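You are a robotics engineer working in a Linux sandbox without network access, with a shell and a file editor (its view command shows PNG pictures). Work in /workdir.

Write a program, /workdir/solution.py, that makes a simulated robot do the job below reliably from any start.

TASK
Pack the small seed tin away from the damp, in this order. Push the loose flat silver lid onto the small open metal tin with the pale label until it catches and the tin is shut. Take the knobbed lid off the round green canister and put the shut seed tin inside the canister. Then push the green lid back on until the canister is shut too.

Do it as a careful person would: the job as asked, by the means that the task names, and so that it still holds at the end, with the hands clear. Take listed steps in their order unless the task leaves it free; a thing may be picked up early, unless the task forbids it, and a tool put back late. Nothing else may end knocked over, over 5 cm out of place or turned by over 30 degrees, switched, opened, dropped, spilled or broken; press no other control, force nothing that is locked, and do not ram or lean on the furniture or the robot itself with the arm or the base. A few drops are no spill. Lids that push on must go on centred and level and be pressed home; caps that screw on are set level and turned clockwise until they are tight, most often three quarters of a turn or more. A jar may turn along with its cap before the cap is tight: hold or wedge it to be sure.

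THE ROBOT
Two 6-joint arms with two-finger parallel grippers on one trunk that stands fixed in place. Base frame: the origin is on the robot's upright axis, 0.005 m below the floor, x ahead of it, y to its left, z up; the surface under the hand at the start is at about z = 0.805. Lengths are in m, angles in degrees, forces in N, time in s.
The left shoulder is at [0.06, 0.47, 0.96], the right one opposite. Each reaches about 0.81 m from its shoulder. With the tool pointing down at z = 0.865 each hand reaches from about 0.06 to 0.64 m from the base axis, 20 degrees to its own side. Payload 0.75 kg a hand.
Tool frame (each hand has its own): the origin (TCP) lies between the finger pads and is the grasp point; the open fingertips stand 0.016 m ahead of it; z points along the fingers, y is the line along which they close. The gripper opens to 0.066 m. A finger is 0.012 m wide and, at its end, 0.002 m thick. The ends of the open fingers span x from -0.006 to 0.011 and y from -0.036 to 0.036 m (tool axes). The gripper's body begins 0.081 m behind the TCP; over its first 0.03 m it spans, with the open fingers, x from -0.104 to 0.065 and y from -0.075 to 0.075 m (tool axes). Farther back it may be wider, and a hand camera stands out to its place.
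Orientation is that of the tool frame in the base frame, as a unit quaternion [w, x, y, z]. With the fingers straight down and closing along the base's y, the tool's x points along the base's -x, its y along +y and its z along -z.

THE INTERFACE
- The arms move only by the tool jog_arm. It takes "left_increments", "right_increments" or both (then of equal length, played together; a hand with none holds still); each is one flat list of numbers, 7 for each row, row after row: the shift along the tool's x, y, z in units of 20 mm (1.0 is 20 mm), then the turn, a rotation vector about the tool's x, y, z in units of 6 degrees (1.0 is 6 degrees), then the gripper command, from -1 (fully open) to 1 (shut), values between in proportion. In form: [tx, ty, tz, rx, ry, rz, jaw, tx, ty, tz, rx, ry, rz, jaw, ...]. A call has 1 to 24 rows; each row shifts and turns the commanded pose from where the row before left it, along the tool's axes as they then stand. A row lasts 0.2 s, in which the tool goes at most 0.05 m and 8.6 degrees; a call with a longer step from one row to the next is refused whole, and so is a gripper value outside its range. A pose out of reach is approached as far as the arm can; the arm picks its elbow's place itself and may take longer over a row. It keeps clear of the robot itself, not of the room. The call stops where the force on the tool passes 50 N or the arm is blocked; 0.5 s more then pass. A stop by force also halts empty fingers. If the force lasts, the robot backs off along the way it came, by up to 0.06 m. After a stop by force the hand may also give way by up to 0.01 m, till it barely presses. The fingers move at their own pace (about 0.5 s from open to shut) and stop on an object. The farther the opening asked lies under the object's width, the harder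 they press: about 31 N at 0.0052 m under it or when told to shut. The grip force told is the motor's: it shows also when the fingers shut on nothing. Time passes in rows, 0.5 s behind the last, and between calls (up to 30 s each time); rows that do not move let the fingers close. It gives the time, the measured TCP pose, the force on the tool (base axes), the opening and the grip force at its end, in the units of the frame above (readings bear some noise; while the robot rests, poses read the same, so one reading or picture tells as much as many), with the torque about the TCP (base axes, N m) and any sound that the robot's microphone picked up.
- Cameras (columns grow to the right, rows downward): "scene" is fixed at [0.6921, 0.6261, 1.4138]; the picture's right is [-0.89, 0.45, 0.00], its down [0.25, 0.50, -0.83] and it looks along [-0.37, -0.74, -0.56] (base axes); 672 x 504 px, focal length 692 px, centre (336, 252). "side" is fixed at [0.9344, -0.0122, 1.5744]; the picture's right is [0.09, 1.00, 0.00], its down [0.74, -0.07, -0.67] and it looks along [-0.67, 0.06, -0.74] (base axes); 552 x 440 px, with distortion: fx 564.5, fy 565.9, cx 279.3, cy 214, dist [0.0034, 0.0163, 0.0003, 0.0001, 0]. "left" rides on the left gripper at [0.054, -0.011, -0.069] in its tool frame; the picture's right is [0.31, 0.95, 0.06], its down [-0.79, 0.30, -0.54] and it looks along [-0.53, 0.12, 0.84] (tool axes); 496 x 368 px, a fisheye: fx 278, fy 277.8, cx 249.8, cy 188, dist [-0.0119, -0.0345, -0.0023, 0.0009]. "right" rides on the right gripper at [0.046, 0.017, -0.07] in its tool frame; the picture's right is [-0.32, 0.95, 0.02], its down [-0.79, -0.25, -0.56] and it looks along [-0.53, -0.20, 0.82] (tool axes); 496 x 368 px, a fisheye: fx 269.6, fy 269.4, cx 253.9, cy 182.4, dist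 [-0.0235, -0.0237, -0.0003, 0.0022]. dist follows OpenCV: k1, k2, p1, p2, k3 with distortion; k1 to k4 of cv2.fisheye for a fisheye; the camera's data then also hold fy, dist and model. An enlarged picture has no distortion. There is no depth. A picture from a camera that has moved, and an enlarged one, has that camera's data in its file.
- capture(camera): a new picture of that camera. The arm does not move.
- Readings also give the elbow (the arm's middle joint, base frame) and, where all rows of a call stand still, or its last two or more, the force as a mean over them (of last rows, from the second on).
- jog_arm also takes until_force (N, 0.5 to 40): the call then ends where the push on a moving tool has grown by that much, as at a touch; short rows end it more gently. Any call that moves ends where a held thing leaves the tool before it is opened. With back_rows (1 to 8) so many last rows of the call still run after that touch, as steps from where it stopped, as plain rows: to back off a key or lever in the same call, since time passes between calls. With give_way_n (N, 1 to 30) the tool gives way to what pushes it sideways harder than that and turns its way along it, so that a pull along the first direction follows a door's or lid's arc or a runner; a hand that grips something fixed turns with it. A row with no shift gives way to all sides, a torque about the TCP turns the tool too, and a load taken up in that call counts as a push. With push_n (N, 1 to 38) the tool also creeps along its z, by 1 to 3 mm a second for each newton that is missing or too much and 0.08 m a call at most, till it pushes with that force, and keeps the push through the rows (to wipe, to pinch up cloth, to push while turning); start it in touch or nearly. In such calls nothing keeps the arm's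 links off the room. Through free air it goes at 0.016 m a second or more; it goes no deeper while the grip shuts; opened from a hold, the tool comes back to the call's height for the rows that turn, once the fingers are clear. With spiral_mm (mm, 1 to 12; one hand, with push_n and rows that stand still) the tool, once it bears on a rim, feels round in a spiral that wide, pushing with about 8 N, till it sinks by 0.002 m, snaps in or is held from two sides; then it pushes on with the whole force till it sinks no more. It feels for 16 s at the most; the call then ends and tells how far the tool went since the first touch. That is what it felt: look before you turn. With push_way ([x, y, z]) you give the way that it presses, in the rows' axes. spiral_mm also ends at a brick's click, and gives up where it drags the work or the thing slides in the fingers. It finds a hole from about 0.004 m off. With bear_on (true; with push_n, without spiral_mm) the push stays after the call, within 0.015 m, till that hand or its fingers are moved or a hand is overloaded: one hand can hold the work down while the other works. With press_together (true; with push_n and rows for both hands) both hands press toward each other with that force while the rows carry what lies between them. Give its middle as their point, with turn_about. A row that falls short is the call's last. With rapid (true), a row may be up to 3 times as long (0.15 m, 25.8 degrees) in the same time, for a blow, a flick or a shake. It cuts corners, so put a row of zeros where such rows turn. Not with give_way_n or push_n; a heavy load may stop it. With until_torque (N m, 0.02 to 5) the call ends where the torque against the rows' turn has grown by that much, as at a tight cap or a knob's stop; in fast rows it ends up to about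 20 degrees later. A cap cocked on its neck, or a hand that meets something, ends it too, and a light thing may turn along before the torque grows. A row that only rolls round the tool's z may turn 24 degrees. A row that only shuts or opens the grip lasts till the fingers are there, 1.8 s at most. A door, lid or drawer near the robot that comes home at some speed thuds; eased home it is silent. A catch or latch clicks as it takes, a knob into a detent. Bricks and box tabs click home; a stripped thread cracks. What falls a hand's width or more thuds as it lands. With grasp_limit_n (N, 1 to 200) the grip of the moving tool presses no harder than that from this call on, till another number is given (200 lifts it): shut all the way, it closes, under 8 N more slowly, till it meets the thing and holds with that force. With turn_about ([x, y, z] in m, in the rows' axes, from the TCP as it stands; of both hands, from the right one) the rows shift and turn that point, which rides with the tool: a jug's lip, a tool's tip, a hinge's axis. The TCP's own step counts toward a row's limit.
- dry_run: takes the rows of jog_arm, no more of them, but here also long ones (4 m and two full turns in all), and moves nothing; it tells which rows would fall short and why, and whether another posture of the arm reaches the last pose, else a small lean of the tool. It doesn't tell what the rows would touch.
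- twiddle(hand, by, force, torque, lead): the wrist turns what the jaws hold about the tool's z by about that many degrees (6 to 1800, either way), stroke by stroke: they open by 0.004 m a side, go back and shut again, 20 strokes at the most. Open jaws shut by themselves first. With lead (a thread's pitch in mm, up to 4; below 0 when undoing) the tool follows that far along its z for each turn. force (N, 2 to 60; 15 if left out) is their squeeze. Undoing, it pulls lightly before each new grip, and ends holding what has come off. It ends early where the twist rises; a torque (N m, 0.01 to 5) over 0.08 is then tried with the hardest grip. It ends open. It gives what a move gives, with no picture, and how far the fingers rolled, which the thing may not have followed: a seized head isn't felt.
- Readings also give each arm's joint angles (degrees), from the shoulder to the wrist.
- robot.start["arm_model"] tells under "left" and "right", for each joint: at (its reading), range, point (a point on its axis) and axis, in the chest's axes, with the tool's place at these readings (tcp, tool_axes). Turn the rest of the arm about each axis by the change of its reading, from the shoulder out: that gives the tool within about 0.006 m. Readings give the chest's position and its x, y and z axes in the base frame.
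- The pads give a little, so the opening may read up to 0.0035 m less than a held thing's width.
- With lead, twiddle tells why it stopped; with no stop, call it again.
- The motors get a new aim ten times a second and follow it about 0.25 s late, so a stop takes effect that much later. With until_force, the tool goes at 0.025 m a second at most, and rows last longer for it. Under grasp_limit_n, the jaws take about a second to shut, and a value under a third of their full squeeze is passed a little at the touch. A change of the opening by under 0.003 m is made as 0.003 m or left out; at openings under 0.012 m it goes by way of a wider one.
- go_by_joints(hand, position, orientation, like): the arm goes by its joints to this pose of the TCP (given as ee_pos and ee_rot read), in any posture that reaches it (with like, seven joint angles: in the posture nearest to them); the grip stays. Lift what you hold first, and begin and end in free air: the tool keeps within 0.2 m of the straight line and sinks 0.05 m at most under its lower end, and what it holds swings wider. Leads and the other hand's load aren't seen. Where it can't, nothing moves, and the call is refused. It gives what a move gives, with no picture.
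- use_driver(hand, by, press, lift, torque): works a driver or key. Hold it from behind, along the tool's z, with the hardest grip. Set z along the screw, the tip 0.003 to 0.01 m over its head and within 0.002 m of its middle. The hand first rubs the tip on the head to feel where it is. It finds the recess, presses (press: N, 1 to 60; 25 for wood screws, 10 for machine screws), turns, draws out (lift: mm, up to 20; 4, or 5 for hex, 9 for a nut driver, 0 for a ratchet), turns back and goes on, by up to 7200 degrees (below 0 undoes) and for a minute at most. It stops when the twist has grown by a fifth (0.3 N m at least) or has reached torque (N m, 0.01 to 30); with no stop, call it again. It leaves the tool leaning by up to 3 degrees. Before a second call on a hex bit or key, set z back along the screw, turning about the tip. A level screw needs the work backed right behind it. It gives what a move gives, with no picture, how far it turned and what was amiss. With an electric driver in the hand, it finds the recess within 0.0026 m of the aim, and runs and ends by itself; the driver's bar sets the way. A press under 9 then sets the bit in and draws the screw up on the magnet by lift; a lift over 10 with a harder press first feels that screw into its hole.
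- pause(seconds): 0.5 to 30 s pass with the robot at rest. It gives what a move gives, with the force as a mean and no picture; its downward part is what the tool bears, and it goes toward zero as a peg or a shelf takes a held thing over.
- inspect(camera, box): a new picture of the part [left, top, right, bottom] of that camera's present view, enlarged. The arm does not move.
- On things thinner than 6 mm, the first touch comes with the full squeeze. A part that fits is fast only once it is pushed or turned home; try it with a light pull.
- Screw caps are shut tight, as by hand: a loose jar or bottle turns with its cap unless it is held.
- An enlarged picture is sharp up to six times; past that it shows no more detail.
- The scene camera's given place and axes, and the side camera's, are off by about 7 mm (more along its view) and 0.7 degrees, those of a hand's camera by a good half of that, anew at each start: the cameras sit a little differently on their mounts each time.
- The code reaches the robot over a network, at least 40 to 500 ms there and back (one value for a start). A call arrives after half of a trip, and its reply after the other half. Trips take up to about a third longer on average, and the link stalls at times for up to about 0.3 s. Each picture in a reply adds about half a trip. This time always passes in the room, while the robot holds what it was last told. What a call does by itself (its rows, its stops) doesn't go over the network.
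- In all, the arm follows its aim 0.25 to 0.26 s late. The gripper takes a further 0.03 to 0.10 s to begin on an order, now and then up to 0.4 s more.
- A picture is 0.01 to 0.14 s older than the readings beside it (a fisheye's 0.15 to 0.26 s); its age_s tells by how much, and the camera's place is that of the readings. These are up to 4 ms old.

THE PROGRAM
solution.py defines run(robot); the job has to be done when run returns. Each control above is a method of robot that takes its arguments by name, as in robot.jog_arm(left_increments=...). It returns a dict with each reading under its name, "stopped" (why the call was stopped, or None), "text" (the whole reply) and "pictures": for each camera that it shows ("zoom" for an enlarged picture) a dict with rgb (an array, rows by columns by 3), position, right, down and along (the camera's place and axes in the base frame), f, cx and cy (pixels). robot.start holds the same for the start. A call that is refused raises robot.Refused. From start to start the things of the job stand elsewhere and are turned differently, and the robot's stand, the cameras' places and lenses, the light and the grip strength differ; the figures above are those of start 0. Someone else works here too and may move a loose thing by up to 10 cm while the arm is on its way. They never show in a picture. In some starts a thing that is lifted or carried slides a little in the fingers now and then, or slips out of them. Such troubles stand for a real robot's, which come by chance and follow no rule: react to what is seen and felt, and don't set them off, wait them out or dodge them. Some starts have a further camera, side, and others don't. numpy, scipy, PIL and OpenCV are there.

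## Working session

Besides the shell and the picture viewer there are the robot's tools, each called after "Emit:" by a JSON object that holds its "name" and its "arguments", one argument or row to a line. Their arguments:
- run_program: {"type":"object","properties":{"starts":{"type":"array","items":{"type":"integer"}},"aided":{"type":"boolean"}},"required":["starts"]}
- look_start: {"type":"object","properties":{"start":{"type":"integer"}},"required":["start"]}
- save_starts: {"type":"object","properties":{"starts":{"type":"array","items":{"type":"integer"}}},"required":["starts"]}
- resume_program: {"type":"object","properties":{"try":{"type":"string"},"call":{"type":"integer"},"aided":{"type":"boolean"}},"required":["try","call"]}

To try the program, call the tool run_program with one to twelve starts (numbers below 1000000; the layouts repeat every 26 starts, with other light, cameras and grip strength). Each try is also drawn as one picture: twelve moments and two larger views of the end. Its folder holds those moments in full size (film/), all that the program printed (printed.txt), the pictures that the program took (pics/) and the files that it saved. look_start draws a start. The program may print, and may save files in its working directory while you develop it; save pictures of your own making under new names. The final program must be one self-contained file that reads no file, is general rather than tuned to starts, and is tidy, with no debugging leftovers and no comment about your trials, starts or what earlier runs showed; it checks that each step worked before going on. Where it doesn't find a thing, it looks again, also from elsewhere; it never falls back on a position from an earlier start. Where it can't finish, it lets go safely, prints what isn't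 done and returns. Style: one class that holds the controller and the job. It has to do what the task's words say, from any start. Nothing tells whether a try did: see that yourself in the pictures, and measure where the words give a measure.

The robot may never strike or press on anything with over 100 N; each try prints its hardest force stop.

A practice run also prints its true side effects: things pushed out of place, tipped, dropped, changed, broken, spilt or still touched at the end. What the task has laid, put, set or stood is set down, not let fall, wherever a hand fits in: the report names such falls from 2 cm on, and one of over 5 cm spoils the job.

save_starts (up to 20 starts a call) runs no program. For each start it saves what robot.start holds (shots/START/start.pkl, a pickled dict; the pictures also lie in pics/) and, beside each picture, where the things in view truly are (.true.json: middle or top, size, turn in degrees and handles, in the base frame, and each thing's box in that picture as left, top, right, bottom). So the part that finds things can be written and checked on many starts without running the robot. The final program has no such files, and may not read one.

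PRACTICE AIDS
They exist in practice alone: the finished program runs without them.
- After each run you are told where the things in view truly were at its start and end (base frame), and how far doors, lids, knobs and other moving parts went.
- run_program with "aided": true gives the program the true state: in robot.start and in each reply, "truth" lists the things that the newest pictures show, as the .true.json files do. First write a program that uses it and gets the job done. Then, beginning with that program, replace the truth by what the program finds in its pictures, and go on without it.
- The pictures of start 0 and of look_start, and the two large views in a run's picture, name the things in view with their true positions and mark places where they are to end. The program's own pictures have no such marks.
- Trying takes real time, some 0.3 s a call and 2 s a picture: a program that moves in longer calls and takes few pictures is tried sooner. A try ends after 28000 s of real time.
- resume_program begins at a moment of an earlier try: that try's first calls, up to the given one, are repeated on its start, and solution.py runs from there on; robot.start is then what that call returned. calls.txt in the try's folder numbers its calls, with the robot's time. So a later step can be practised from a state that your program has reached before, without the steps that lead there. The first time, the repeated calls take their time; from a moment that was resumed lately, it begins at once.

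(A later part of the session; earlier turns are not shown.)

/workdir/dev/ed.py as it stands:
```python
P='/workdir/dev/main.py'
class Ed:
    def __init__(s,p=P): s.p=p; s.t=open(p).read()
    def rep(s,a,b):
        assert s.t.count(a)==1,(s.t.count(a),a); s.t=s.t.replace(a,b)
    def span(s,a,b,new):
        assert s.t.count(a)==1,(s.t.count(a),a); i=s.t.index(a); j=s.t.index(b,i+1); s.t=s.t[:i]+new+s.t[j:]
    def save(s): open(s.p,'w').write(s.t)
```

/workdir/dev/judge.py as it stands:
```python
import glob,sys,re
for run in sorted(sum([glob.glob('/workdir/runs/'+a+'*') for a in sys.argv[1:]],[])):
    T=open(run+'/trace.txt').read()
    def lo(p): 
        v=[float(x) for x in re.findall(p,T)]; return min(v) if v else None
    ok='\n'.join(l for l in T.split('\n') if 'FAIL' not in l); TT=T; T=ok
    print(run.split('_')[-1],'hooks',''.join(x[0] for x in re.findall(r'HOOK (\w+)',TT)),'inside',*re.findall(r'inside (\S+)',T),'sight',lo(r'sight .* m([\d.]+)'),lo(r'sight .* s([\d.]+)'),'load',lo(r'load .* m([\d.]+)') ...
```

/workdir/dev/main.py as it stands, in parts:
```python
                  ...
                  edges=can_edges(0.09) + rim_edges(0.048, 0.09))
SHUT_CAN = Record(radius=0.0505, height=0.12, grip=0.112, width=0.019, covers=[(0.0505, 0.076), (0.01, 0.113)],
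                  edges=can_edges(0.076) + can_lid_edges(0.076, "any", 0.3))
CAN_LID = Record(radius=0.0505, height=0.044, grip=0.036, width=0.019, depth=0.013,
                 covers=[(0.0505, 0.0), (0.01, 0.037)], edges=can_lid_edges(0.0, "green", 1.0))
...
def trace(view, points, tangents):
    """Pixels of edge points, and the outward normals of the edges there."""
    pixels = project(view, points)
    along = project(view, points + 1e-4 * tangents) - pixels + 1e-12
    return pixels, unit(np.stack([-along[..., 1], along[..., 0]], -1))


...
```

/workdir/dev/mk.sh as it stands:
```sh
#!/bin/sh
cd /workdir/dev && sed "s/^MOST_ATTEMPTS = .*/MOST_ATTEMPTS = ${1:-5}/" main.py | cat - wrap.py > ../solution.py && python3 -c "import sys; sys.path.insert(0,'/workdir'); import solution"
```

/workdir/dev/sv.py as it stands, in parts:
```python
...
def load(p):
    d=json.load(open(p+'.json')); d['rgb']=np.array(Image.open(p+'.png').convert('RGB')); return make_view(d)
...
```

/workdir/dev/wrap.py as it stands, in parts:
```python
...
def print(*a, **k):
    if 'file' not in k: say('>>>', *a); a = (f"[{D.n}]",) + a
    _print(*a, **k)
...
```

```bash
cd /workdir && grep -h along runs/033_*/trace.txt | cut -c1-90; python3 dev/judge.py 033; echo; grep -B14 -A8 "arm was stopped" runs/033_start97/trace.txt | cut -c1-230; echo; grep -B12 -A4 "does not reach" runs/033_start95/trace.txt | cut -c1-230; echo; grep -B10 -A12 "did not shut" runs/033_start104/trace.txt | cut -c1-230
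```

```text
[156 283s]  along False rise 32.3 [-1.8,-1.6,-32.9] m0.54 s0.97
[241 435s]  along False rise 31.6 [-1.2,-1.4,-32.9] m0.63 s0.96
[118 232s]  along False rise 31.2 [-1.2,-0.2,-31.8] m0.69 s0.92
[210 403s]  along False rise 28.3 [-2.7,-2.3,-29.7] m0.62 s0.75
[135 219s]  along False rise 31.0 [-2.8,-2.4,-32.7] m0.63 s0.82
[232 367s]  along False rise 31.1 [-3.8,-1.8,-31.7] m0.69 s0.90
[133 229s]  along False rise 30.7 [-0.9,0.5,-31.2] m0.70 s0.87
[222 381s]  along False rise 26.1 [-2.9,-1.6,-25.4] m0.70 s0.88
[142 252s]  along False rise 32.2 [-2.5,-3.5,-33.1] m0.71 s0.82
[234 402s]  along False rise 33.3 [1.2,4.3,-33.1] m0.76 s0.86
[140 262s]  along False rise 30.8 [-2.8,0.6,-31.4] m0.70 s0.92
[231 432s]  along False rise 29.6 [-0.2,3.0,-29.5] m0.67 s0.83
[159 290s]  along False rise 31.9 [-0.4,1.3,-32.2] m0.56 s0.98
[251 434s]  along False rise 30.6 [-1.3,-3.3,-31.0] m0.63 s0.99
[166 358s]  along False rise 33.6 [-0.5,1.5,-34.2] m0.56 s0.88
[257 540s]  along False rise 31.5 [-0.9,1.9,-32.3] m0.59 s0.87
[126 250s]  along False rise 29.8 [-1.1,-2.4,-31.1] m0.54 s0.82
[213 410s]  along False rise 29.7 [0.6,1.2,-30.9] m0.59 s0.80
[161 310s]  along False rise 33.2 [-2.0,-1.3,-34.2] m0.72 s0.89
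[293 574s]  along False rise 29.6 [1.7,2.8,-31.4] m0.77 s0.94
[107 210s]  along False rise 30.2 [1.4,2.7,-32.6] m0.49 s0.82
[196 382s]  along False rise 26.7 [0.8,3.2,-27.9] m0.51 s0.74
[151 278s]  along False rise 34.5 [-3.3,-2.3,-36.2] m0.49 s0.94
[240 434s]  along False rise 31.4 [-1.1,0.1,-31.9] m0.63 s0.94
start100 hooks TT inside 0.26 0.72 sight 0.41 0.52 load 0.51 0.61 peek 0.49 fails
start101 hooks TT inside 0.21 0.81 sight 0.53 0.68 load 0.54 0.67 peek 0.56 fails
start102 hooks TT inside 0.29 0.64 sight 0.41 0.61 load 0.56 0.67 peek 0.54 fails
start103 hooks TT inside 0.18 0.78 sight 0.46 0.61 load 0.51 0.72 peek 0.55 fails
start104 hooks TT inside 0.27 0.85 sight 0.46 0.57 load 0.46 0.76 peek 0.49 fails
start93 hooks TT inside 0.16 0.85 sight 0.41 0.64 load 0.53 0.64 peek 0.53 fails
start94 hooks TT inside 0.27 0.72 sight 0.37 0.55 load 0.49 0.73 peek 0.57 fails
start95 hooks FTT inside 0.23 0.67 sight 0.46 0.55 load 0.46 0.74 peek 0.54 fails
start96 hooks TT inside 0.16 0.82 sight 0.39 0.56 load 0.49 0.69 peek 0.53 fails
start97 hooks TT inside 0.22 0.69 sight 0.46 0.58 load 0.45 0.75 peek 0.52 fails
start98 hooks TT inside 0.13 0.74 sight 0.44 0.61 load 0.46 0.66 peek 0.51 fails
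start99 hooks TT inside 0.23 0.73 sight 0.43 0.58 load 0.47 0.79 peek 0.58 fails

[201 385s]  lower -0.5,0.5,28.6|0 -0.0,0.1,25.5|6 -0.2,-0.2,10.4|4 -0.0,-0.2,9.9|7 0.7,-0.6,9.3|10 1.0,-0.7,9.1|16 0.8,-0.5,9.3|16 1.1,-0.6,9.3|4 12
[211 400s]  sight l canister [471.2,103.9,802.2] m0.54 s0.73 up [ 0.2 -0.1] skew [ 0.4 -1.3 -0. ] 
[212 400s]  inside 0.69
[212 400s] PUT_LID_ON canister
[214 406s]  sight l green lid [422.5,260.8,800.7] m0.62 s0.76 up [-0.4  0.1] skew [ 0.4 -1.2 -0. ] 
[216 412s]  sight l canister [470.7,103.6,802.2] m0.54 s0.74 up [ 0.1 -0.1] skew [ 0.5 -1.3 -0. ] 
[216 412s]  axes l lean 6 swing [0, 0]
[218 417s]  sight l canister [466.4,103.7,802.1] m0.59 s0.76 up [-0.   0.2] skew [ 0.4 -1.2 -0. ] 
[220 421s]  sight l canister [469.3,102.9,802.0] m0.60 s0.75 up [0.7 0.7] skew [-0.5 -1.2  0.2] 
[222 425s]  sight l canister [469.6,103.2,802.7] m0.63 s0.64 up [-0.7 -0.8] skew [-0.3 -1.2  0.2] 
[223 428s] GRASP left green lid
[225 433s]  sight l green lid [421.5,258.5,801.5] m0.71 s0.89 up [ 0.4 -0.3] skew [-0.3 -1.3  0.2] 
[235 447s]  lower 1.0,0.1,24.8|0 -0.2,-0.5,21.2|4 -0.5,0.8,13.1|6 -0.5,0.6,10.2|5 0.2,-0.1,7.9|5 -0.4,-1.3,4.3|6 0.2,-0.1,1.1|6 -0.0,0.7,-0.1|6 10
[237 449s]   !! None stopped in row 1 (left hand): the force on the tool passed its limit at 50 N (the readings are from after the stop); the commanded pose is now the measured one
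[237 449s] >>> Setback: the left arm was stopped: stopped in row 1 (left hand): the force on the tool passed its limit at 50 N (the readings are from after the stop); the commanded pose is now the measured one.
[237 449s] FREE_HANDS
[241 460s]    follow l 28 [-0.6,1.0,4.8]
[251 481s] survey canister [464.0,96.0,800.0] green lid [436.0,280.0,800.0] cams [(1.0, '[-3.0,3.3,7.4]'), (1.0, '[0.5,0.3,-2.7]')]
[251 481s] PUT_LID_ON canister
[253 495s]  sight l green lid [437.5,281.3,800.9] m0.63 s0.76 up [-0.7 -0.7] skew [ 0.1 -1.2  0.2] 
[255 501s]  sight l canister [470.3,104.3,802.4] m0.54 s0.76 up [-0.2 -0.3] skew [ 0.4 -1.3  0.2] 
[255 501s]  axes l lean 3 swing [0, 0]
[256 505s]    follow l 9 [-3.3,3.4,-0.2]

[19 53s] GRASP right silver lid
[22 60s]  sight r silver lid [428.0,-234.8,799.5] m0.50 s0.80 up [1.2 0.8] skew [ 0.2  0.8 -0.4] 
[31 74s]  lower 1.9,-0.7,19.0|0 -0.6,0.5,16.8|6 0.1,0.9,12.3|6 -0.2,0.6,10.2|6 -0.6,0.6,7.8|6 0.3,0.1,4.2|2 0.7,0.4,1.4|6 0.5,0.4,-0.7|6 9
[34 79s]    follow r 5 [1.7,1.1,3.5]
[37 86s]  load silver lid  grip at [3.0,-0.0,8.2] up [-7.2  0. ] m0.60 s0.81 tilt 1.1 w0.0576 
[38 86s]  peek 0.65 [0.0,0.0,0.0] 
[39 92s]    follow r 11 [-1.0,1.0,1.5]
[40 96s]    follow r 10 [0.9,0.2,0.5]
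[41 101s]    follow r 23 [1.9,1.7,6.9]
[43 104s]  lower 1.9,2.4,8.0|0 1.3,1.8,7.8|10 0.6,0.9,7.6|10 3
[44 104s]  load silver lid  grip at [4.0,-0.4,11.7] up [ 0.4 -1.7] m0.59 s0.75 tilt 8.2 w0.0576 
[44 104s]  HOOK False
[45 109s] >>> Setback: the right arm does not reach that far.
[45 109s] FREE_HANDS
[46 111s]  spot silver lid [428.0,-332.0,800.0]
[46 111s] SET_DOWN right
[49 119s]  load silver lid  grip at [3.3,-0.3,16.7] up [ 1.1 -1.2] m0.59 s0.79 tilt 1.0 w0.0568 

[76 137s]  load silver lid  grip at [4.0,-0.0,9.4] up [-14.7   0. ] m0.66 s0.80 tilt 1.3 w0.0586 
[76 137s]  HOOK True
[79 144s] OPEN_CANISTER
[79 144s] TAKE_LID_OFF canister
[84 159s]  sight l canister [524.6,201.2,802.8] m0.70 s0.91 up [4.  1.2] skew [-0.6 -0.6  0. ] 
[84 159s]  spot green lid [632.0,340.0,803.0]
[84 159s]  axes l lean 6 swing [0, 0]
[84 159s] GRASP left canister
[86 163s]  sight l canister [525.2,200.8,802.8] m0.71 s0.91 up [3.3 1.1] skew [-1.1 -1.   0.1] 
[96 175s]  lower -0.3,-0.3,20.8|0 -0.1,0.4,19.2|2 -0.0,0.3,10.6|1 0.3,0.5,9.2|4 0.5,-0.3,7.2|6 0.2,-0.4,4.8|6 -0.3,0.0,2.1|6 -0.7,0.1,-1.5|5 10
[98 182s] >>> Setback: the fingers did not shut on the canister.
[98 182s] FREE_HANDS
[108 193s] survey canister [528.0,180.0,800.0] seed tin [448.0,-4.0,800.0] cams [(1.0, '[0.1,6.1,5.7]'), (1.0, '[1.3,-1.1,2.7]')]
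[108 193s] OPEN_CANISTER
[108 193s] TAKE_LID_OFF canister
[111 210s]  sight l canister [535.4,217.8,802.3] m0.64 s0.87 up [2.1 0.1] skew [-2.3 -2.7  0.1] 
[111 210s]  spot green lid [632.0,348.0,802.0]
[111 210s]  axes l lean 6 swing [0, 0]
[111 210s] GRASP left canister
[113 214s]  sight l canister [536.7,216.5,803.0] m0.73 s0.94 up [0.5 0.7] skew [-2.5 -2.8  0.2] 
[123 225s]  lower 0.2,-0.3,20.5|0 0.6,-0.7,18.6|6 -0.3,0.6,10.8|5 -0.2,0.4,8.3|6 0.9,0.9,6.8|5 0.1,0.7,3.9|6 0.5,0.7,1.6|6 -0.7,-0.8,-1.7|5 10
[126 231s]   !! pop None
[126 231s] SET_DOWN left
```

```bash
cd /workdir && python3 - <<'E'
import pickle,glob,numpy as np
for run,a,b in (('033_start97',233,242),('033_start104',94,103),('033_start104',122,128)):
    L=pickle.load(open(f'/workdir/runs/{run}/log.pkl','rb')); print(run)
    for k,r in L:
        if k=='jog_arm' and a<=r['n']<=b: print(r['n'],r['time_s'],r['left_ee_pos'],r['left_grip_width'],r['left_finger_force'],r['left_contact_force'],r['left_ft_torque'],r.get('heard'),(r['stopped'] or '')[:30])
# widths and forces on shutting on the knob
W=[]
for f in sorted(glob.glob('/workdir/runs/0[23]*/log.pkl')):
    L=pickle.load(open(f,'rb')); prev=None
    for k,r in L:
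        if k!='jog_arm': continue
        for a in('left','right'):
            if prev and prev[a+'_grip_width']>.06 and .004<r[a+'_grip_width']<.03: W.append((r[a+'_grip_width'],r[a+'_contact_force'][2],prev[a+'_contact_force'][2],round((r[a+'_ee_pos'][2]-prev[a+'_ee_pos'][2])*1000,1),r[a+'_finger_force'],f.split('/')[-2],r['n']))
        prev=r
W.sort(); print(len(W)); 
for w in W[:10]+W[-5:]: print(w)
print(np.percentile([w[0] for w in W],[5,25,50,75,95]),np.percentile([w[1] for w in W],[0,5,25,50,75,95,100]),np.percentile([w[3] for w in W],[0,5,25,50,75,95,100]))
E
```

```text
033_start97
233 444.4 [0.4229, 0.2562, 0.8511] 0.0657 0.0 [1.9, -1.9, 5.7] [0.29, 0.27, -0.04] None 
234 445.7 [0.4235, 0.2574, 0.8479] 0.0657 0.1 [2.1, -1.4, 6.0] [0.29, 0.31, 0.01] None 
235 446.9 [0.4233, 0.2582, 0.8467] 0.0657 0.1 [2.3, -2.5, 5.7] [0.29, 0.33, -0.04] None 
236 448.1 [0.4229, 0.2583, 0.8448] 0.0657 0.0 [-6.5, 3.8, 2.0] [0.0, -0.18, -0.06] None 
237 449.3 [0.4236, 0.2585, 0.8469] 0.0304 0.1 [-6.1, 1.8, -1.4] [-0.25, -0.28, 0.01] None stopped in row 1 (left hand): 
238 450.6 [0.4238, 0.2588, 0.8469] 0.0194 32.8 [4.8, -5.0, 0.7] [0.28, 0.34, -0.04] None 
239 452.6 [0.4242, 0.2592, 0.8471] 0.0661 0.0 [5.7, -2.6, 0.6] [0.09, 0.4, 0.03] None 
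240 458.1 [0.2748, 0.2513, 1.0857] 0.0661 0.1 [10.6, -7.9, 4.5] [-0.16, -0.41, -0.04] None 
241 459.9 [0.2594, 0.251, 1.0848] 0.0661 0.0 [9.5, -9.9, 4.9] [-0.23, -0.38, -0.03] None 
033_start104
94 172.8 [0.5271, 0.1994, 0.9289] 0.0659 0.0 [2.6, -0.7, 5.5] [0.05, 0.36, -0.04] None 
95 173.7 [0.5266, 0.1998, 0.9262] 0.0659 0.1 [2.0, -1.4, 6.0] [0.08, 0.33, -0.04] None 
96 174.7 [0.5262, 0.1999, 0.9226] 0.0659 0.1 [4.2, -0.8, 4.7] [0.12, 0.33, 0.0] None 
97 175.7 [0.5262, 0.1999, 0.9226] 0.0659 0.1 [-2.4, 0.6, 3.7] [-0.01, 0.08, 0.03] None 
98 181.7 [0.5258, 0.1983, 0.923] 0.0347 23.1 [2.6, -2.2, 8.4] [-0.01, 0.46, -0.02] None 
99 182.7 [0.5258, 0.1983, 0.923] 0.0347 23.2 [-3.6, 1.4, 5.4] [-0.16, 0.13, -0.01] None 
100 184.1 [0.5257, 0.198, 0.9231] 0.0655 0.0 [0.4, -0.9, 3.9] [-0.04, 0.23, 0.01] None 
101 189.5 [0.3109, 0.2399, 1.0809] 0.0655 0.0 [11.0, -9.6, 6.1] [0.17, 0.26, -0.02] None 
102 191.7 [0.2609, 0.2502, 1.0804] 0.0655 0.1 [9.9, -8.1, 5.3] [-0.25, -0.18, -0.01] None 
033_start104
122 224.2 [0.539, 0.2162, 0.9258] 0.0655 0.1 [3.1, -1.1, 5.8] [0.26, 0.24, -0.11] None 
123 225.2 [0.5378, 0.2147, 0.9225] 0.0655 0.0 [1.0, -1.1, 4.8] [0.15, 0.31, 0.03] None 
124 226.2 [0.538, 0.2144, 0.9225] 0.0655 0.1 [2.7, -0.9, 5.4] [0.13, 0.29, -0.03] None 
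125 228.4 [0.5383, 0.2147, 0.9228] 0.0193 23.4 [14.7, -5.8, 12.4] [0.17, 0.28, -0.04] None 
126 230.8 [0.5392, 0.2136, 0.9579] 0.0193 23.5 [2.1, -0.2, -8.6] [-0.27, -0.24, -0.01] pop 
127 235.6 [0.6331, 0.3484, 0.8642] 0.0193 22.7 [4.7, -0.3, 5.0] [0.08, 0.31, 0.03] None 
145
(0.0183, 9.4, 2.6, -0.9, 33.1, '024_start55', 155)
(0.0184, 2.6, 4.1, 0.5, 30.8, '022_start37', 209)
(0.0184, 4.2, 5.4, -1.7, 27.9, '033_start95', 237)
(0.0184, 4.8, 4.1, -0.4, 27.9, '033_start95', 149)
(0.0185, 0.4, 2.2, 1.8, 33.3, '023_start27', 238)
(0.0185, 5.6, 6.2, -0.9, 32.9, '023_start27', 151)
(0.0185, 6.7, 1.5, 0.4, 31.6, '033_start100', 141)
(0.0186, 0.6, 3.8, 0.8, 33.3, '025_start63', 179)
(0.0187, 1.5, 0.5, -0.1, 32.7, '025_start64', 142)
(0.0187, 2.8, 5.2, 1.9, 33.0, '024_start55', 68)
(0.02, 1.7, 3.6, -0.2, 24.3, '020_start28', 116)
(0.02, 3.1, -0.6, 0.2, 23.8, '022_start28', 300)
(0.02, 3.4, 2.4, -0.1, 31.0, '022_start37', 126)
(0.02, 4.3, -0.3, 0.0, 33.3, '033_start103', 118)
(0.02, 6.7, 5.1, 1.4, 32.6, '033_start98', 178)
[0.01862 0.0191  0.0196  0.0198  0.0199 ] [-0.9   0.    1.9   3.8   5.4   8.78 12.9 ] [-1.8  -1.   -0.2   0.    0.9   2.96  4.4 ]
```

```bash
cd /workdir/dev && cp main.py main_033.py && python3 - <<'E'
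from ed import *
e=Ed()
e.rep("grip=0.112","grip=0.114"); e.rep("grip=0.036","grip=0.038")
e.save()
E
cat > knob.py <<'E'
import pickle,glob,sys,re,numpy as np
W=[]
for f in sorted(sum([glob.glob('/workdir/runs/'+a+'*/log.pkl') for a in sys.argv[1:]],[])):
    L=pickle.load(open(f,'rb')); prev=None
    for k,r in L:
        if k!='jog_arm': continue
        for a in('left','right'):
            if prev and prev[a+'_grip_width']>.06 and .004<r[a+'_grip_width']<.04: W.append((r[a+'_grip_width'],r[a+'_contact_force'][2],round((r[a+'_ee_pos'][2]-prev[a+'_ee_pos'][2])*1000,1)))
        prev=r
W=np.array(W); print(len(W),'width',W[:,0].min(),W[:,0].max(),'lift',np.sort(W[:,2]))
T=''.join(open(f).read() for f in sum([glob.glob('/workdir/runs/'+a+'*/trace.txt') for a in sys.argv[1:]],[]))
G=np.array(re.findall(r'load green lid +grip at \[(\S+),(\S+),(\S+)\].*tilt (\S+) w',T),float); print('grip z',np.percentile(G[:,2],[0,5,50,95,100]),'tilt',np.percentile(G[:,3],[50,90,100]))
A=np.array(re.findall(r'along \w+ rise (\S+) \[\S+,(\S+)\]',T),float); print('along',T.count('along True'),len(A),np.abs(A.sum(1)).max())
E
python3 knob.py 033; ./mk.sh 6
```

```text
26 width 0.0184 0.0347 lift [-1.7 -1.1 -0.6 -0.4 -0.3 -0.2 -0.2 -0.1  0.   0.   0.   0.   0.   0.
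  0.2  0.2  0.3  0.3  0.4  0.4  0.9  1.4  1.9  2.1  3.   3.5]
grip z [6.1   6.425 7.6   9.325 9.5  ] tilt [0.75 2.45 3.8 ]
along 0 24 2.400000000000002
```

Emit:
{"name": "run_program", "arguments": {
  "starts": [105,106,107,108,109,110,111,112,113,114,115,116]
}}

```text
start 105: the program ran to its end; ended at 393 s after 243 calls; force stops 0; side effects: none; picture: runs/034_start105/film.png
truly, at the start (base frame, m): marigold seed tin middle [0.495, 0.032, 0.837], turned 107.0 degrees; storage tin middle [0.507, 0.269, 0.853], turned 97.0 degrees; tin lid middle [0.447, -0.145, 0.814], turned -60.0 degrees; lid middle [0.507, 0.269, 0.906], turned 97.0 degrees
truly, at the end (base frame, m): marigold seed tin middle [0.519, 0.265, 0.841], turned 128.0 degrees; storage tin middle [0.513, 0.264, 0.853], turned 98.0 degrees; lid middle [0.513, 0.264, 0.906], turned 96.0 degrees; tin lid middle [0.519, 0.265, 0.867], turned -21.0 degrees; grow bag rim middle [0.399, 0.652, 1.001]; dry leaf middle [0.536, 0.465, 0.809], turned 7.0 degrees
[243] The shut seed tin is in the shut canister.

start 106: the program ran to its end; ended at 347 s after 206 calls; force stops 0; side effects: none; picture: runs/034_start106/film.png
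truly, at the start (base frame, m): marigold seed tin middle [0.492, -0.069, 0.819], turned -21.0 degrees; storage tin middle [0.381, 0.119, 0.835], turned -102.0 degrees; lid middle [0.381, 0.119, 0.888], turned -102.0 degrees; tin lid middle [0.485, -0.191, 0.797], turned -38.0 degrees
truly, at the end (base frame, m): marigold seed tin middle [0.391, 0.109, 0.823], turned -10.0 degrees; storage tin middle [0.384, 0.113, 0.835], turned -102.0 degrees; lid middle [0.384, 0.113, 0.888], turned -103.0 degrees; tin lid middle [0.391, 0.109, 0.849], turned -8.0 degrees; grow bag rim middle [0.407, 0.608, 0.983]; open grow bag middle [0.407, 0.608, 0.867], turned -84.0 degrees
[206] The shut seed tin is in the shut canister.

start 107: the program ran to its end; ended at 351 s after 178 calls; force stops 0; side effects: none; picture: runs/034_start107/film.png
truly, at the start (base frame, m): marigold seed tin middle [0.473, 0.017, 0.825], turned 40.0 degrees; storage tin middle [0.42, 0.135, 0.841], turned -61.0 degrees; lid middle [0.42, 0.135, 0.894], turned -61.0 degrees; tin lid middle [0.417, -0.116, 0.802], turned -107.0 degrees; grow bag rim middle [0.42, 0.67, 0.989]
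truly, at the end (base frame, m): marigold seed tin middle [0.434, 0.124, 0.829], turned 46.0 degrees; storage tin middle [0.425, 0.13, 0.841], turned -61.0 degrees; lid middle [0.425, 0.13, 0.894], turned -62.0 degrees; tin lid middle [0.434, 0.124, 0.855], turned -80.0 degrees
[178] The shut seed tin is in the shut canister.

start 108: the program ran to its end; ended at 398 s after 207 calls; force stops 0; side effects: none; picture: runs/034_start108/film.png
truly, at the start (base frame, m): marigold seed tin middle [0.387, -0.128, 0.825], turned 121.0 degrees; storage tin middle [0.498, 0.066, 0.841], turned -113.0 degrees; tin lid middle [0.462, -0.192, 0.803], turned -121.0 degrees; lid middle [0.498, 0.066, 0.894], turned -113.0 degrees; potting scoop middle [0.628, -0.425, 0.817], turned -17.0 degrees
truly, at the end (base frame, m): marigold seed tin middle [0.515, 0.051, 0.829], turned 143.0 degrees; storage tin middle [0.501, 0.057, 0.841], turned -113.0 degrees; lid middle [0.502, 0.057, 0.893], turned -112.0 degrees; tin lid middle [0.515, 0.051, 0.855], turned -86.0 degrees; grow bag rim middle [0.49, 0.59, 0.989]
[207] The shut seed tin is in the shut canister.

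start 109: the program ran to its end; ended at 419 s after 237 calls; force stops 0; side effects: none; picture: runs/034_start109/film.png
truly, at the start (base frame, m): marigold seed tin middle [0.647, -0.114, 0.833], turned 110.0 degrees; storage tin middle [0.48, 0.124, 0.849], turned -148.0 degrees; lid middle [0.48, 0.124, 0.902], turned -148.0 degrees; small spray bottle trigger middle [0.623, -0.924, 0.984], turned to -0.0 degrees (shut 0.0, open 20.0); ball of twine middle [0.605, -0.682, 0.839], turned -83.0 degrees; small spray bottle middle [0.614, -0.895, 0.916], turned 107.0 degrees; tin lid middle [0.495, -0.166, 0.811], turned -151.0 degrees
truly, at the end (base frame, m): marigold seed tin middle [0.491, 0.113, 0.837], turned 135.0 degrees; storage tin middle [0.485, 0.122, 0.849], turned -147.0 degrees; lid middle [0.485, 0.122, 0.902], turned -134.0 degrees; tin lid middle [0.491, 0.113, 0.863], turned -120.0 degrees
truly, parts that move: small spray bottle trigger turns from 0 (shut) to 20 (open) degrees: -0 at the start, -0 to -0 on the way, -0 at the end
[237] The shut seed tin is in the shut canister.

start 110: the program ran to its end; ended at 348 s after 191 calls; force stops 0; side effects: none; picture: runs/034_start110/film.png
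truly, at the start (base frame, m): marigold seed tin middle [0.401, -0.06, 0.824], turned 113.0 degrees; storage tin middle [0.538, 0.222, 0.84], turned 41.0 degrees; lid middle [0.538, 0.222, 0.893], turned 41.0 degrees; tin lid middle [0.425, -0.141, 0.801], turned -44.0 degrees; grow bag rim middle [0.399, 0.651, 0.988]
truly, at the end (base frame, m): marigold seed tin middle [0.55, 0.217, 0.828], turned 139.0 degrees; storage tin middle [0.544, 0.217, 0.84], turned 42.0 degrees; lid middle [0.545, 0.218, 0.892], turned 40.0 degrees; tin lid middle [0.55, 0.217, 0.854], turned -55.0 degrees; grow bag rim middle [0.399, 0.651, 0.988]
[191] The shut seed tin is in the shut canister.

start 111: the program ran to its end; ended at 410 s after 223 calls; force stops 0; side effects: none; picture: runs/034_start111/film.png
truly, at the start (base frame, m): marigold seed tin middle [0.539, 0.038, 0.833], turned -88.0 degrees; storage tin middle [0.517, 0.27, 0.849], turned 114.0 degrees; lid middle [0.517, 0.27, 0.902], turned 114.0 degrees; plant label middle [0.631, -0.562, 0.805], turned -112.0 degrees; ball of twine middle [0.709, -0.695, 0.839], turned -85.0 degrees; small spray bottle middle [0.703, -0.851, 0.917], turned 115.0 degrees; small spray bottle trigger middle [0.716, -0.879, 0.985], turned to -0.0 degrees (shut 0.0, open 20.0)
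truly, at the end (base frame, m): marigold seed tin middle [0.533, 0.262, 0.837], turned -72.0 degrees; storage tin middle [0.525, 0.266, 0.849], turned 115.0 degrees; lid middle [0.525, 0.266, 0.902], turned 115.0 degrees; tin lid middle [0.533, 0.262, 0.863], turned -46.0 degrees; grow bag rim middle [0.425, 0.651, 0.997]
truly, parts that move: small spray bottle trigger turns from 0 (shut) to 20 (open) degrees: -0 at the start, -0 to -0 on the way, -0 at the end
[223] The shut seed tin is in the shut canister.

start 112: the program ran to its end; ended at 421 s after 223 calls; force stops 0; side effects: none; picture: runs/034_start112/film.png
truly, at the start (base frame, m): marigold seed tin middle [0.605, -0.1, 0.831], turned 64.0 degrees; storage tin middle [0.478, 0.145, 0.847], turned 136.0 degrees; lid middle [0.478, 0.145, 0.9], turned 136.0 degrees; small spray bottle trigger middle [0.519, -0.925, 0.982], turned to -0.0 degrees (shut 0.0, open 20.0); small spray bottle middle [0.511, -0.895, 0.914], turned 104.0 degrees; plant label middle [0.513, -0.569, 0.803], turned -23.0 degrees; ball of twine middle [0.576, -0.782, 0.837], turned -66.0 degrees; tin lid middle [0.451, -0.154, 0.808], turned -40.0 degrees
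truly, at the end (base frame, m): marigold seed tin middle [0.49, 0.123, 0.835], turned 92.0 degrees; storage tin middle [0.486, 0.135, 0.847], turned 136.0 degrees; lid middle [0.486, 0.135, 0.9], turned 136.0 degrees; tin lid middle [0.49, 0.123, 0.861], turned -15.0 degrees
truly, parts that move: small spray bottle trigger turns from 0 (shut) to 20 (open) degrees: -0 at the start, -0 to -0 on the way, -0 at the end
[223] The shut seed tin is in the shut canister.

start 113: the program ran to its end; ended at 380 s after 191 calls; force stops 0; side effects: none; picture: runs/034_start113/film.png
truly, at the start (base frame, m): marigold seed tin middle [0.435, -0.035, 0.835], turned 8.0 degrees; storage tin middle [0.561, 0.031, 0.851], turned 103.0 degrees; lid middle [0.561, 0.031, 0.904], turned 103.0 degrees; tin lid middle [0.474, -0.163, 0.812], turned -105.0 degrees
truly, at the end (base frame, m): marigold seed tin middle [0.581, 0.021, 0.839], turned 15.0 degrees; storage tin middle [0.57, 0.03, 0.851], turned 104.0 degrees; grow bag rim middle [0.4, 0.625, 0.998]; lid middle [0.57, 0.03, 0.904], turned 104.0 degrees; tin lid middle [0.581, 0.021, 0.865], turned -82.0 degrees
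[191] The shut seed tin is in the shut canister.

start 114: the program ran to its end; ended at 369 s after 216 calls; force stops 0; side effects: none; picture: runs/034_start114/film.png
truly, at the start (base frame, m): marigold seed tin middle [0.589, -0.107, 0.83], turned 117.0 degrees; storage tin middle [0.526, 0.085, 0.846], turned -37.0 degrees; lid middle [0.526, 0.085, 0.899], turned -37.0 degrees; small spray bottle trigger middle [0.553, -0.931, 0.981], turned to -0.0 degrees (shut 0.0, open 20.0); small spray bottle middle [0.545, -0.902, 0.913], turned 105.0 degrees; ball of twine middle [0.638, -0.713, 0.836], turned -57.0 degrees; plant label middle [0.556, -0.543, 0.802], turned -108.0 degrees; tin lid middle [0.475, -0.155, 0.807], turned -154.0 degrees
truly, at the end (base frame, m): marigold seed tin middle [0.543, 0.072, 0.834], turned 99.0 degrees; storage tin middle [0.532, 0.08, 0.846], turned -37.0 degrees; lid middle [0.532, 0.08, 0.899], turned -36.0 degrees; tin lid middle [0.543, 0.072, 0.86], turned 177.0 degrees
truly, parts that move: small spray bottle trigger turns from 0 (shut) to 20 (open) degrees: -0 at the start, -0 to -0 on the way, -0 at the end
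[216] The shut seed tin is in the shut canister.

start 115: the program ran to its end; ended at 394 s after 193 calls; force stops 0; side effects: none; picture: runs/034_start115/film.png
truly, at the start (base frame, m): marigold seed tin middle [0.498, 0.009, 0.83], turned 179.0 degrees; storage tin middle [0.451, 0.192, 0.846], turned -13.0 degrees; lid middle [0.451, 0.192, 0.899], turned -13.0 degrees; tin lid middle [0.412, -0.17, 0.808], turned -138.0 degrees
truly, at the end (base frame, m): marigold seed tin middle [0.472, 0.176, 0.834], turned -173.0 degrees; storage tin middle [0.46, 0.184, 0.846], turned -14.0 degrees; lid middle [0.46, 0.184, 0.899], turned -13.0 degrees; tin lid middle [0.472, 0.176, 0.86], turned -121.0 degrees; grow bag rim middle [0.434, 0.637, 0.994]
[193] The shut seed tin is in the shut canister.

start 116: the program ran to its end; ended at 355 s after 206 calls; force stops 0; side effects: none; picture: runs/034_start116/film.png
truly, at the start (base frame, m): marigold seed tin middle [0.575, 0.032, 0.82], turned 133.0 degrees; storage tin middle [0.422, 0.205, 0.836], turned -131.0 degrees; lid middle [0.422, 0.205, 0.889], turned -131.0 degrees; tin lid middle [0.456, -0.174, 0.798], turned -56.0 degrees
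truly, at the end (base frame, m): marigold seed tin middle [0.429, 0.197, 0.824], turned 134.0 degrees; storage tin middle [0.43, 0.2, 0.836], turned -132.0 degrees; lid middle [0.43, 0.2, 0.889], turned -131.0 degrees; tin lid middle [0.429, 0.197, 0.85], turned -21.0 degrees
[206] The shut seed tin is in the shut canister.
```

```bash
cd /workdir && python3 dev/knob.py 034; python3 dev/judge.py 034; grep -h "load green" runs/034_start109/trace.txt | cut -c1-150; grep -h -B1 "HOOK" runs/034_*/trace.txt | grep green | cut -c1-120
```

```text
24 width 0.019 0.02 lift [-2.3 -1.  -0.8 -0.8 -0.7 -0.7 -0.6 -0.5 -0.3 -0.3 -0.2 -0.2 -0.1  0.
  0.   0.   0.   0.   0.   0.   0.   0.5  0.5  1. ]
grip z [5.1   5.875 7.65  9.25  9.8  ] tilt [0.9 2.2 3.2]
along 0 24 2.200000000000003
start105 hooks TT inside 0.22 0.71 sight 0.49 0.63 load 0.51 0.71 peek 0.55 fails
start106 hooks TT inside 0.16 0.57 sight 0.42 0.62 load 0.31 0.66 peek 0.43 fails
start107 hooks TT inside 0.19 0.62 sight 0.41 0.57 load 0.4 0.7 peek 0.35 fails
start108 hooks TT inside 0.18 0.77 sight 0.4 0.56 load 0.47 0.65 peek 0.55 fails
start109 hooks TT inside 0.22 0.79 sight 0.51 0.67 load 0.56 0.74 peek 0.6 fails
start110 hooks TT inside 0.28 0.86 sight 0.4 0.52 load 0.47 0.75 peek 0.39 fails
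start111 hooks TT inside 0.29 0.71 sight 0.49 0.57 load 0.48 0.83 peek 0.52 fails
start112 hooks TT inside 0.36 0.74 sight 0.46 0.54 load 0.54 0.72 peek 0.61 fails
start113 hooks TT inside 0.19 0.87 sight 0.34 0.67 load 0.47 0.68 peek 0.46 fails
start114 hooks TT inside 0.19 0.76 sight 0.43 0.55 load 0.44 0.57 peek 0.48 fails
start115 hooks TT inside 0.39 0.79 sight 0.4 0.62 load 0.55 0.82 peek 0.53 fails
start116 hooks TT inside 0.19 0.79 sight 0.51 0.63 load 0.58 0.76 peek 0.53 fails
[126 229s]  load green lid  grip at [3.9,0.4,7.7] up [-0.1  0.8] m0.77 s0.97 tilt 0.9 w0.0197 
[214 375s]  load green lid  grip at [4.5,0.5,8.0] up [-0.7 -0.1] m0.76 s0.93 tilt 0.7 w0.0194 
[229 401s]  load green lid  grip at [4.5,0.4,8.0] up [-4.3 -0.2] m0.76 s0.97 tilt 3.2 w0.0194 
[235 376s]  load green lid  grip at [2.2,0.2,7.9] up [-12.3   0.6] m0.51 s0.77 tilt 0.1 w0.0198 
[198 332s]  load green lid  grip at [2.2,1.1,9.2] up [-3.4  3. ] m0.31 s0.66 tilt 2.2 w0.0199 
[170 332s]  load green lid  grip at [1.1,0.8,6.7] up [-1.9  3.7] m0.40 s0.70 tilt 1.5 w0.0195 
[199 377s]  load green lid  grip at [2.8,0.2,6.3] up [-20.7   0.9] m0.47 s0.65 tilt 0.6 w0.0198 
[229 401s]  load green lid  grip at [4.5,0.4,8.0] up [-4.3 -0.2] m0.76 s0.97 tilt 3.2 w0.0194 
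[183 330s]  load green lid  grip at [3.1,0.6,6.0] up [-1.   1.5] m0.66 s0.92 tilt 0.5 w0.0191 
[215 392s]  load green lid  grip at [0.8,0.3,5.8] up [-11.9   0.4] m0.54 s0.95 tilt 0.4 w0.02 
[215 403s]  load green lid  grip at [2.7,0.1,7.0] up [-0.   1.7] m0.57 s0.95 tilt 0.5 w0.0194 
[183 359s]  load green lid  grip at [1.7,0.3,9.4] up [-36.4   0.5] m0.50 s0.68 tilt 1.9 w0.02 
[208 351s]  load green lid  grip at [1.4,0.2,7.6] up [-16.1   0.3] m0.57 s0.72 tilt 1.1 w0.0198 
[185 375s]  load green lid  grip at [1.1,0.4,8.7] up [-0.3  1.6] m0.64 s0.95 tilt 0.6 w0.02 
[199 340s]  load green lid  grip at [2.2,0.5,7.8] up [-1.1  0.2] m0.67 s0.90 tilt 0.3 w0.0199 
```

```bash
cd /workdir && cp dev/main.py solution.py && cp dev/main.py dev/main_034.py && python3 -c "import solution" && awk 'length>120' solution.py | wc -l && (python3 -m pyflakes solution.py 2>&1 | head -3); grep -nEi "open\(|pickle|truth|debug|trial|start [0-9]|imwrite|print\(" solution.py; diff dev/main_027.py solution.py
```

```text
0
python3.13: No module named pyflakes
515:            print(f"Setback: {setback}.")
1133:        print("Not done: " + "; ".join(undone) + "." if undone else "The shut seed tin is in the shut canister.")
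104c104
< SHUT_CAN = Record(radius=0.0505, height=0.12, grip=0.112, width=0.019, covers=[(0.0505, 0.076), (0.01, 0.113)],
---
> SHUT_CAN = Record(radius=0.0505, height=0.12, grip=0.114, width=0.019, covers=[(0.0505, 0.076), (0.01, 0.113)],
106c106
< CAN_LID = Record(radius=0.0505, height=0.044, grip=0.036, width=0.019, depth=0.013,
---
> CAN_LID = Record(radius=0.0505, height=0.044, grip=0.038, width=0.019, depth=0.013,
673c673,674
<         self.set_fingers(arm, min(arm.load.thing.shape.width + 0.009, FULL_OPENING))
---
>         load, rest = arm.load, self.pose(arm)
>         self.set_fingers(arm, min(load.thing.shape.width + 0.009, FULL_OPENING))
674a676,677
>         while load.thing is self.can.lid and self.came_along(arm, load, rest):
>             self.peel_off(arm, load, rest)
676a680,691
>     def peel_off(self, arm, load, rest):
>         """Pushes a lid that clings to a finger back on its rest and opens wider; when fully open, takes it again."""
>         if arm.opening + 0.012 > FULL_OPENING:
>             self.set_fingers(arm, 0.0)
>             arm.load = load
>             note_lid(load.thing.base, on=False)
>             raise RuntimeError(f"the {load.thing.name} clings to a finger")
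>         self.lower(arm, *rest, beyond=0.004)
>         arm.opening += 0.012
>         self.drive(arm, [], rests=3)
>         self.rise(arm, 0.03)
> 
832a848,854
> 
>     def came_along(self, arm, load, rest):
>         """Whether a thing that was let go with the tool at the rest pose has risen with the hand."""
>         shape, (position, axes) = load.thing.shape, self.pose(arm)
>         halfway = (position + rest[0]) / 2 + axes @ load.place
>         view = self.look_closely(arm, shape, halfway, 0.03)[0]
>         return measure(view, shape, [(halfway, axes @ load.up)], [0.024] * 3).place[2] > halfway[2]
```

Emit:
{"name": "run_program", "arguments": {
  "starts": [117,118,119,120,121,122,123,124,125,126,127,128]
}}

```text
start 117: the program ran to its end; ended at 390 s after 231 calls; force stops 0; side effects: none; picture: runs/035_start117/film.png
truly, at the start (base frame, m): marigold seed tin middle [0.492, -0.056, 0.825], turned 130.0 degrees; storage tin middle [0.613, 0.22, 0.841], turned -32.0 degrees; lid middle [0.613, 0.22, 0.894], turned -32.0 degrees; tin lid middle [0.56, -0.162, 0.803], turned -119.0 degrees
truly, at the end (base frame, m): marigold seed tin middle [0.629, 0.212, 0.829], turned 151.0 degrees; storage tin middle [0.622, 0.216, 0.841], turned -31.0 degrees; lid middle [0.622, 0.216, 0.894], turned -32.0 degrees; tin lid middle [0.629, 0.212, 0.855], turned -81.0 degrees
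The shut seed tin is in the shut canister.

start 118: the program ran to its end; ended at 394 s after 228 calls; force stops 0; side effects: none; picture: runs/035_start118/film.png
truly, at the start (base frame, m): marigold seed tin middle [0.479, -0.043, 0.832], turned -17.0 degrees; storage tin middle [0.427, 0.101, 0.848], turned -90.0 degrees; lid middle [0.427, 0.101, 0.901], turned -90.0 degrees; tin lid middle [0.492, -0.188, 0.809], turned -116.0 degrees
truly, at the end (base frame, m): marigold seed tin middle [0.444, 0.088, 0.836], turned 7.0 degrees; storage tin middle [0.435, 0.094, 0.848], turned -90.0 degrees; lid middle [0.435, 0.094, 0.901], turned -88.0 degrees; tin lid middle [0.444, 0.088, 0.862], turned -73.0 degrees; grow bag rim middle [0.43, 0.617, 0.995]
The shut seed tin is in the shut canister.

start 119: the program ran to its end; ended at 426 s after 233 calls; force stops 0; side effects: none; picture: runs/035_start119/film.png
truly, at the start (base frame, m): marigold seed tin middle [0.539, -0.013, 0.827], turned -12.0 degrees; storage tin middle [0.609, 0.155, 0.843], turned -73.0 degrees; lid middle [0.609, 0.155, 0.896], turned -73.0 degrees; grow bag rim middle [0.436, 0.533, 0.991]; open grow bag middle [0.436, 0.533, 0.875], turned -84.0 degrees
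truly, at the end (base frame, m): marigold seed tin middle [0.612, 0.15, 0.831], turned 12.0 degrees; storage tin middle [0.61, 0.155, 0.843], turned -74.0 degrees; grow bag rim middle [0.436, 0.533, 0.991]; open grow bag middle [0.436, 0.533, 0.875], turned -84.0 degrees; lid middle [0.61, 0.155, 0.896], turned -72.0 degrees; tin lid middle [0.612, 0.15, 0.857], turned -81.0 degrees
The shut seed tin is in the shut canister.

start 120: the program ran to its end; ended at 452 s after 245 calls; force stops 0; side effects: none; picture: runs/035_start120/film.png
truly, at the start (base frame, m): marigold seed tin middle [0.494, -0.062, 0.822], turned -149.0 degrees; storage tin middle [0.425, 0.12, 0.838], turned 42.0 degrees; lid middle [0.425, 0.12, 0.891], turned 42.0 degrees; tin lid middle [0.46, -0.237, 0.799], turned -36.0 degrees
truly, at the end (base frame, m): marigold seed tin middle [0.44, 0.11, 0.826], turned -129.0 degrees; storage tin middle [0.433, 0.114, 0.838], turned 43.0 degrees; lid middle [0.433, 0.114, 0.891], turned 43.0 degrees; tin lid middle [0.44, 0.11, 0.852], turned -2.0 degrees; grow bag rim middle [0.494, 0.56, 0.986]
Setback: the seed tin does not show where it was.
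The shut seed tin is in the shut canister.

start 121: the program ran to its end; ended at 322 s after 194 calls; force stops 0; side effects: none; picture: runs/035_start121/film.png
truly, at the start (base frame, m): marigold seed tin middle [0.406, -0.001, 0.828], turned -64.0 degrees; storage tin middle [0.401, 0.141, 0.844], turned 81.0 degrees; lid middle [0.401, 0.141, 0.897], turned 81.0 degrees; tin lid middle [0.428, -0.234, 0.806], turned -150.0 degrees; grow bag rim middle [0.501, 0.567, 0.992]
truly, at the end (base frame, m): marigold seed tin middle [0.408, 0.132, 0.832], turned -57.0 degrees; storage tin middle [0.409, 0.132, 0.844], turned 81.0 degrees; lid middle [0.409, 0.132, 0.897], turned 81.0 degrees; tin lid middle [0.408, 0.132, 0.858], turned -121.0 degrees; grow bag rim middle [0.501, 0.567, 0.992]; open grow bag middle [0.501, 0.568, 0.876], turned -95.0 degrees
The shut seed tin is in the shut canister.

start 122: the program ran to its end; ended at 400 s after 212 calls; force stops 0; side effects: none; picture: runs/035_start122/film.png
truly, at the start (base frame, m): marigold seed tin middle [0.568, -0.017, 0.839], turned 30.0 degrees; storage tin middle [0.563, 0.165, 0.855], turned 103.0 degrees; lid middle [0.563, 0.165, 0.908], turned 103.0 degrees; tin lid middle [0.483, -0.065, 0.816], turned -27.0 degrees
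truly, at the end (base frame, m): marigold seed tin middle [0.58, 0.157, 0.843], turned 64.0 degrees; storage tin middle [0.57, 0.159, 0.855], turned 103.0 degrees; lid middle [0.57, 0.159, 0.908], turned 102.0 degrees; tin lid middle [0.58, 0.157, 0.869], turned -13.0 degrees
The shut seed tin is in the shut canister.

start 123: the program ran to its end; ended at 386 s after 212 calls; force stops 0; side effects: none; picture: runs/035_start123/film.png
truly, at the start (base frame, m): marigold seed tin middle [0.444, -0.112, 0.832], turned -133.0 degrees; storage tin middle [0.47, 0.102, 0.848], turned -94.0 degrees; lid middle [0.47, 0.102, 0.901], turned -94.0 degrees; tin lid middle [0.451, -0.292, 0.81], turned -101.0 degrees
truly, at the end (base frame, m): marigold seed tin middle [0.483, 0.094, 0.836], turned -112.0 degrees; storage tin middle [0.477, 0.099, 0.848], turned -95.0 degrees; lid middle [0.477, 0.099, 0.901], turned -94.0 degrees; tin lid middle [0.483, 0.094, 0.862], turned -64.0 degrees; grow bag rim middle [0.557, 0.506, 0.996]
The shut seed tin is in the shut canister.

start 124: the program ran to its end; ended at 333 s after 198 calls; force stops 0; side effects: none; picture: runs/035_start124/film.png
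truly, at the start (base frame, m): marigold seed tin middle [0.441, 0.003, 0.827], turned 41.0 degrees; storage tin middle [0.546, 0.13, 0.843], turned 90.0 degrees; lid middle [0.546, 0.13, 0.896], turned 90.0 degrees; tin lid middle [0.418, -0.129, 0.804], turned -96.0 degrees
truly, at the end (base frame, m): marigold seed tin middle [0.56, 0.119, 0.831], turned 55.0 degrees; storage tin middle [0.552, 0.125, 0.843], turned 90.0 degrees; lid middle [0.552, 0.125, 0.896], turned 90.0 degrees; tin lid middle [0.56, 0.119, 0.857], turned -74.0 degrees; potting scoop middle [0.555, -0.354, 0.819], turned -83.0 degrees; bark crumb middle [0.584, 0.308, 0.799], turned 131.0 degrees
The shut seed tin is in the shut canister.

start 125: the program ran to its end; ended at 407 s after 241 calls; force stops 0; side effects: none; picture: runs/035_start125/film.png
truly, at the start (base frame, m): marigold seed tin middle [0.533, 0.034, 0.83], turned 161.0 degrees; storage tin middle [0.432, 0.278, 0.846], turned -32.0 degrees; lid middle [0.432, 0.278, 0.899], turned -32.0 degrees; tin lid middle [0.457, -0.052, 0.808], turned -81.0 degrees
truly, at the end (base frame, m): marigold seed tin middle [0.437, 0.277, 0.834], turned 176.0 degrees; storage tin middle [0.439, 0.276, 0.846], turned -31.0 degrees; lid middle [0.439, 0.276, 0.899], turned -33.0 degrees; tin lid middle [0.437, 0.277, 0.86], turned -52.0 degrees
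Setback: the seed tin does not show where it was.
The shut seed tin is in the shut canister.

start 126: the program ran to its end; ended at 394 s after 227 calls; force stops 0; side effects: none; picture: runs/035_start126/film.png
truly, at the start (base frame, m): marigold seed tin middle [0.53, -0.099, 0.83], turned 83.0 degrees; storage tin middle [0.454, 0.181, 0.846], turned 1.0 degrees; lid middle [0.454, 0.181, 0.899], turned 1.0 degrees; ball of twine middle [0.605, -0.775, 0.836], turned -90.0 degrees; small spray bottle middle [0.585, -0.93, 0.913], turned 110.0 degrees; plant label middle [0.646, -0.641, 0.802], turned -35.0 degrees; grow bag rim middle [0.44, 0.591, 0.993]
truly, at the end (base frame, m): marigold seed tin middle [0.478, 0.173, 0.834], turned 133.0 degrees; storage tin middle [0.465, 0.178, 0.846], turned -1.0 degrees; lid middle [0.465, 0.178, 0.899], turned -2.0 degrees; tin lid middle [0.478, 0.173, 0.86], turned -22.0 degrees; grow bag rim middle [0.44, 0.591, 0.993]; open grow bag middle [0.44, 0.591, 0.877], turned -90.0 degrees; dry leaf middle [0.564, 0.412, 0.802], turned 24.0 degrees
The shut seed tin is in the shut canister.

start 127: the program ran to its end; ended at 414 s after 247 calls; force stops 0; side effects: none; picture: runs/035_start127/film.png
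truly, at the start (base frame, m): marigold seed tin middle [0.499, -0.022, 0.836], turned 38.0 degrees; storage tin middle [0.599, 0.153, 0.852], turned 92.0 degrees; lid middle [0.599, 0.153, 0.905], turned 92.0 degrees; tin lid middle [0.56, -0.189, 0.813], turned -89.0 degrees
truly, at the end (base frame, m): marigold seed tin middle [0.611, 0.147, 0.84], turned 59.0 degrees; storage tin middle [0.601, 0.153, 0.852], turned 92.0 degrees; lid middle [0.601, 0.153, 0.905], turned 92.0 degrees; grow bag rim middle [0.484, 0.595, 0.999]; tin lid middle [0.611, 0.147, 0.866], turned -52.0 degrees
The shut seed tin is in the shut canister.

start 128: the program ran to its end; ended at 369 s after 221 calls; force stops 0; side effects: none; picture: runs/035_start128/film.png
truly, at the start (base frame, m): marigold seed tin middle [0.512, -0.085, 0.838], turned -163.0 degrees; storage tin middle [0.496, 0.155, 0.854], turned -114.0 degrees; lid middle [0.496, 0.155, 0.907], turned -114.0 degrees; tin lid middle [0.4, -0.194, 0.816], turned -133.0 degrees
truly, at the end (base frame, m): marigold seed tin middle [0.504, 0.145, 0.842], turned -134.0 degrees; storage tin middle [0.502, 0.148, 0.854], turned -118.0 degrees; lid middle [0.502, 0.148, 0.907], turned -112.0 degrees; tin lid middle [0.504, 0.145, 0.868], turned -100.0 degrees; grow bag rim middle [0.426, 0.604, 1.002]; open grow bag middle [0.427, 0.604, 0.886], turned -91.0 degrees
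The shut seed tin is in the shut canister.
```

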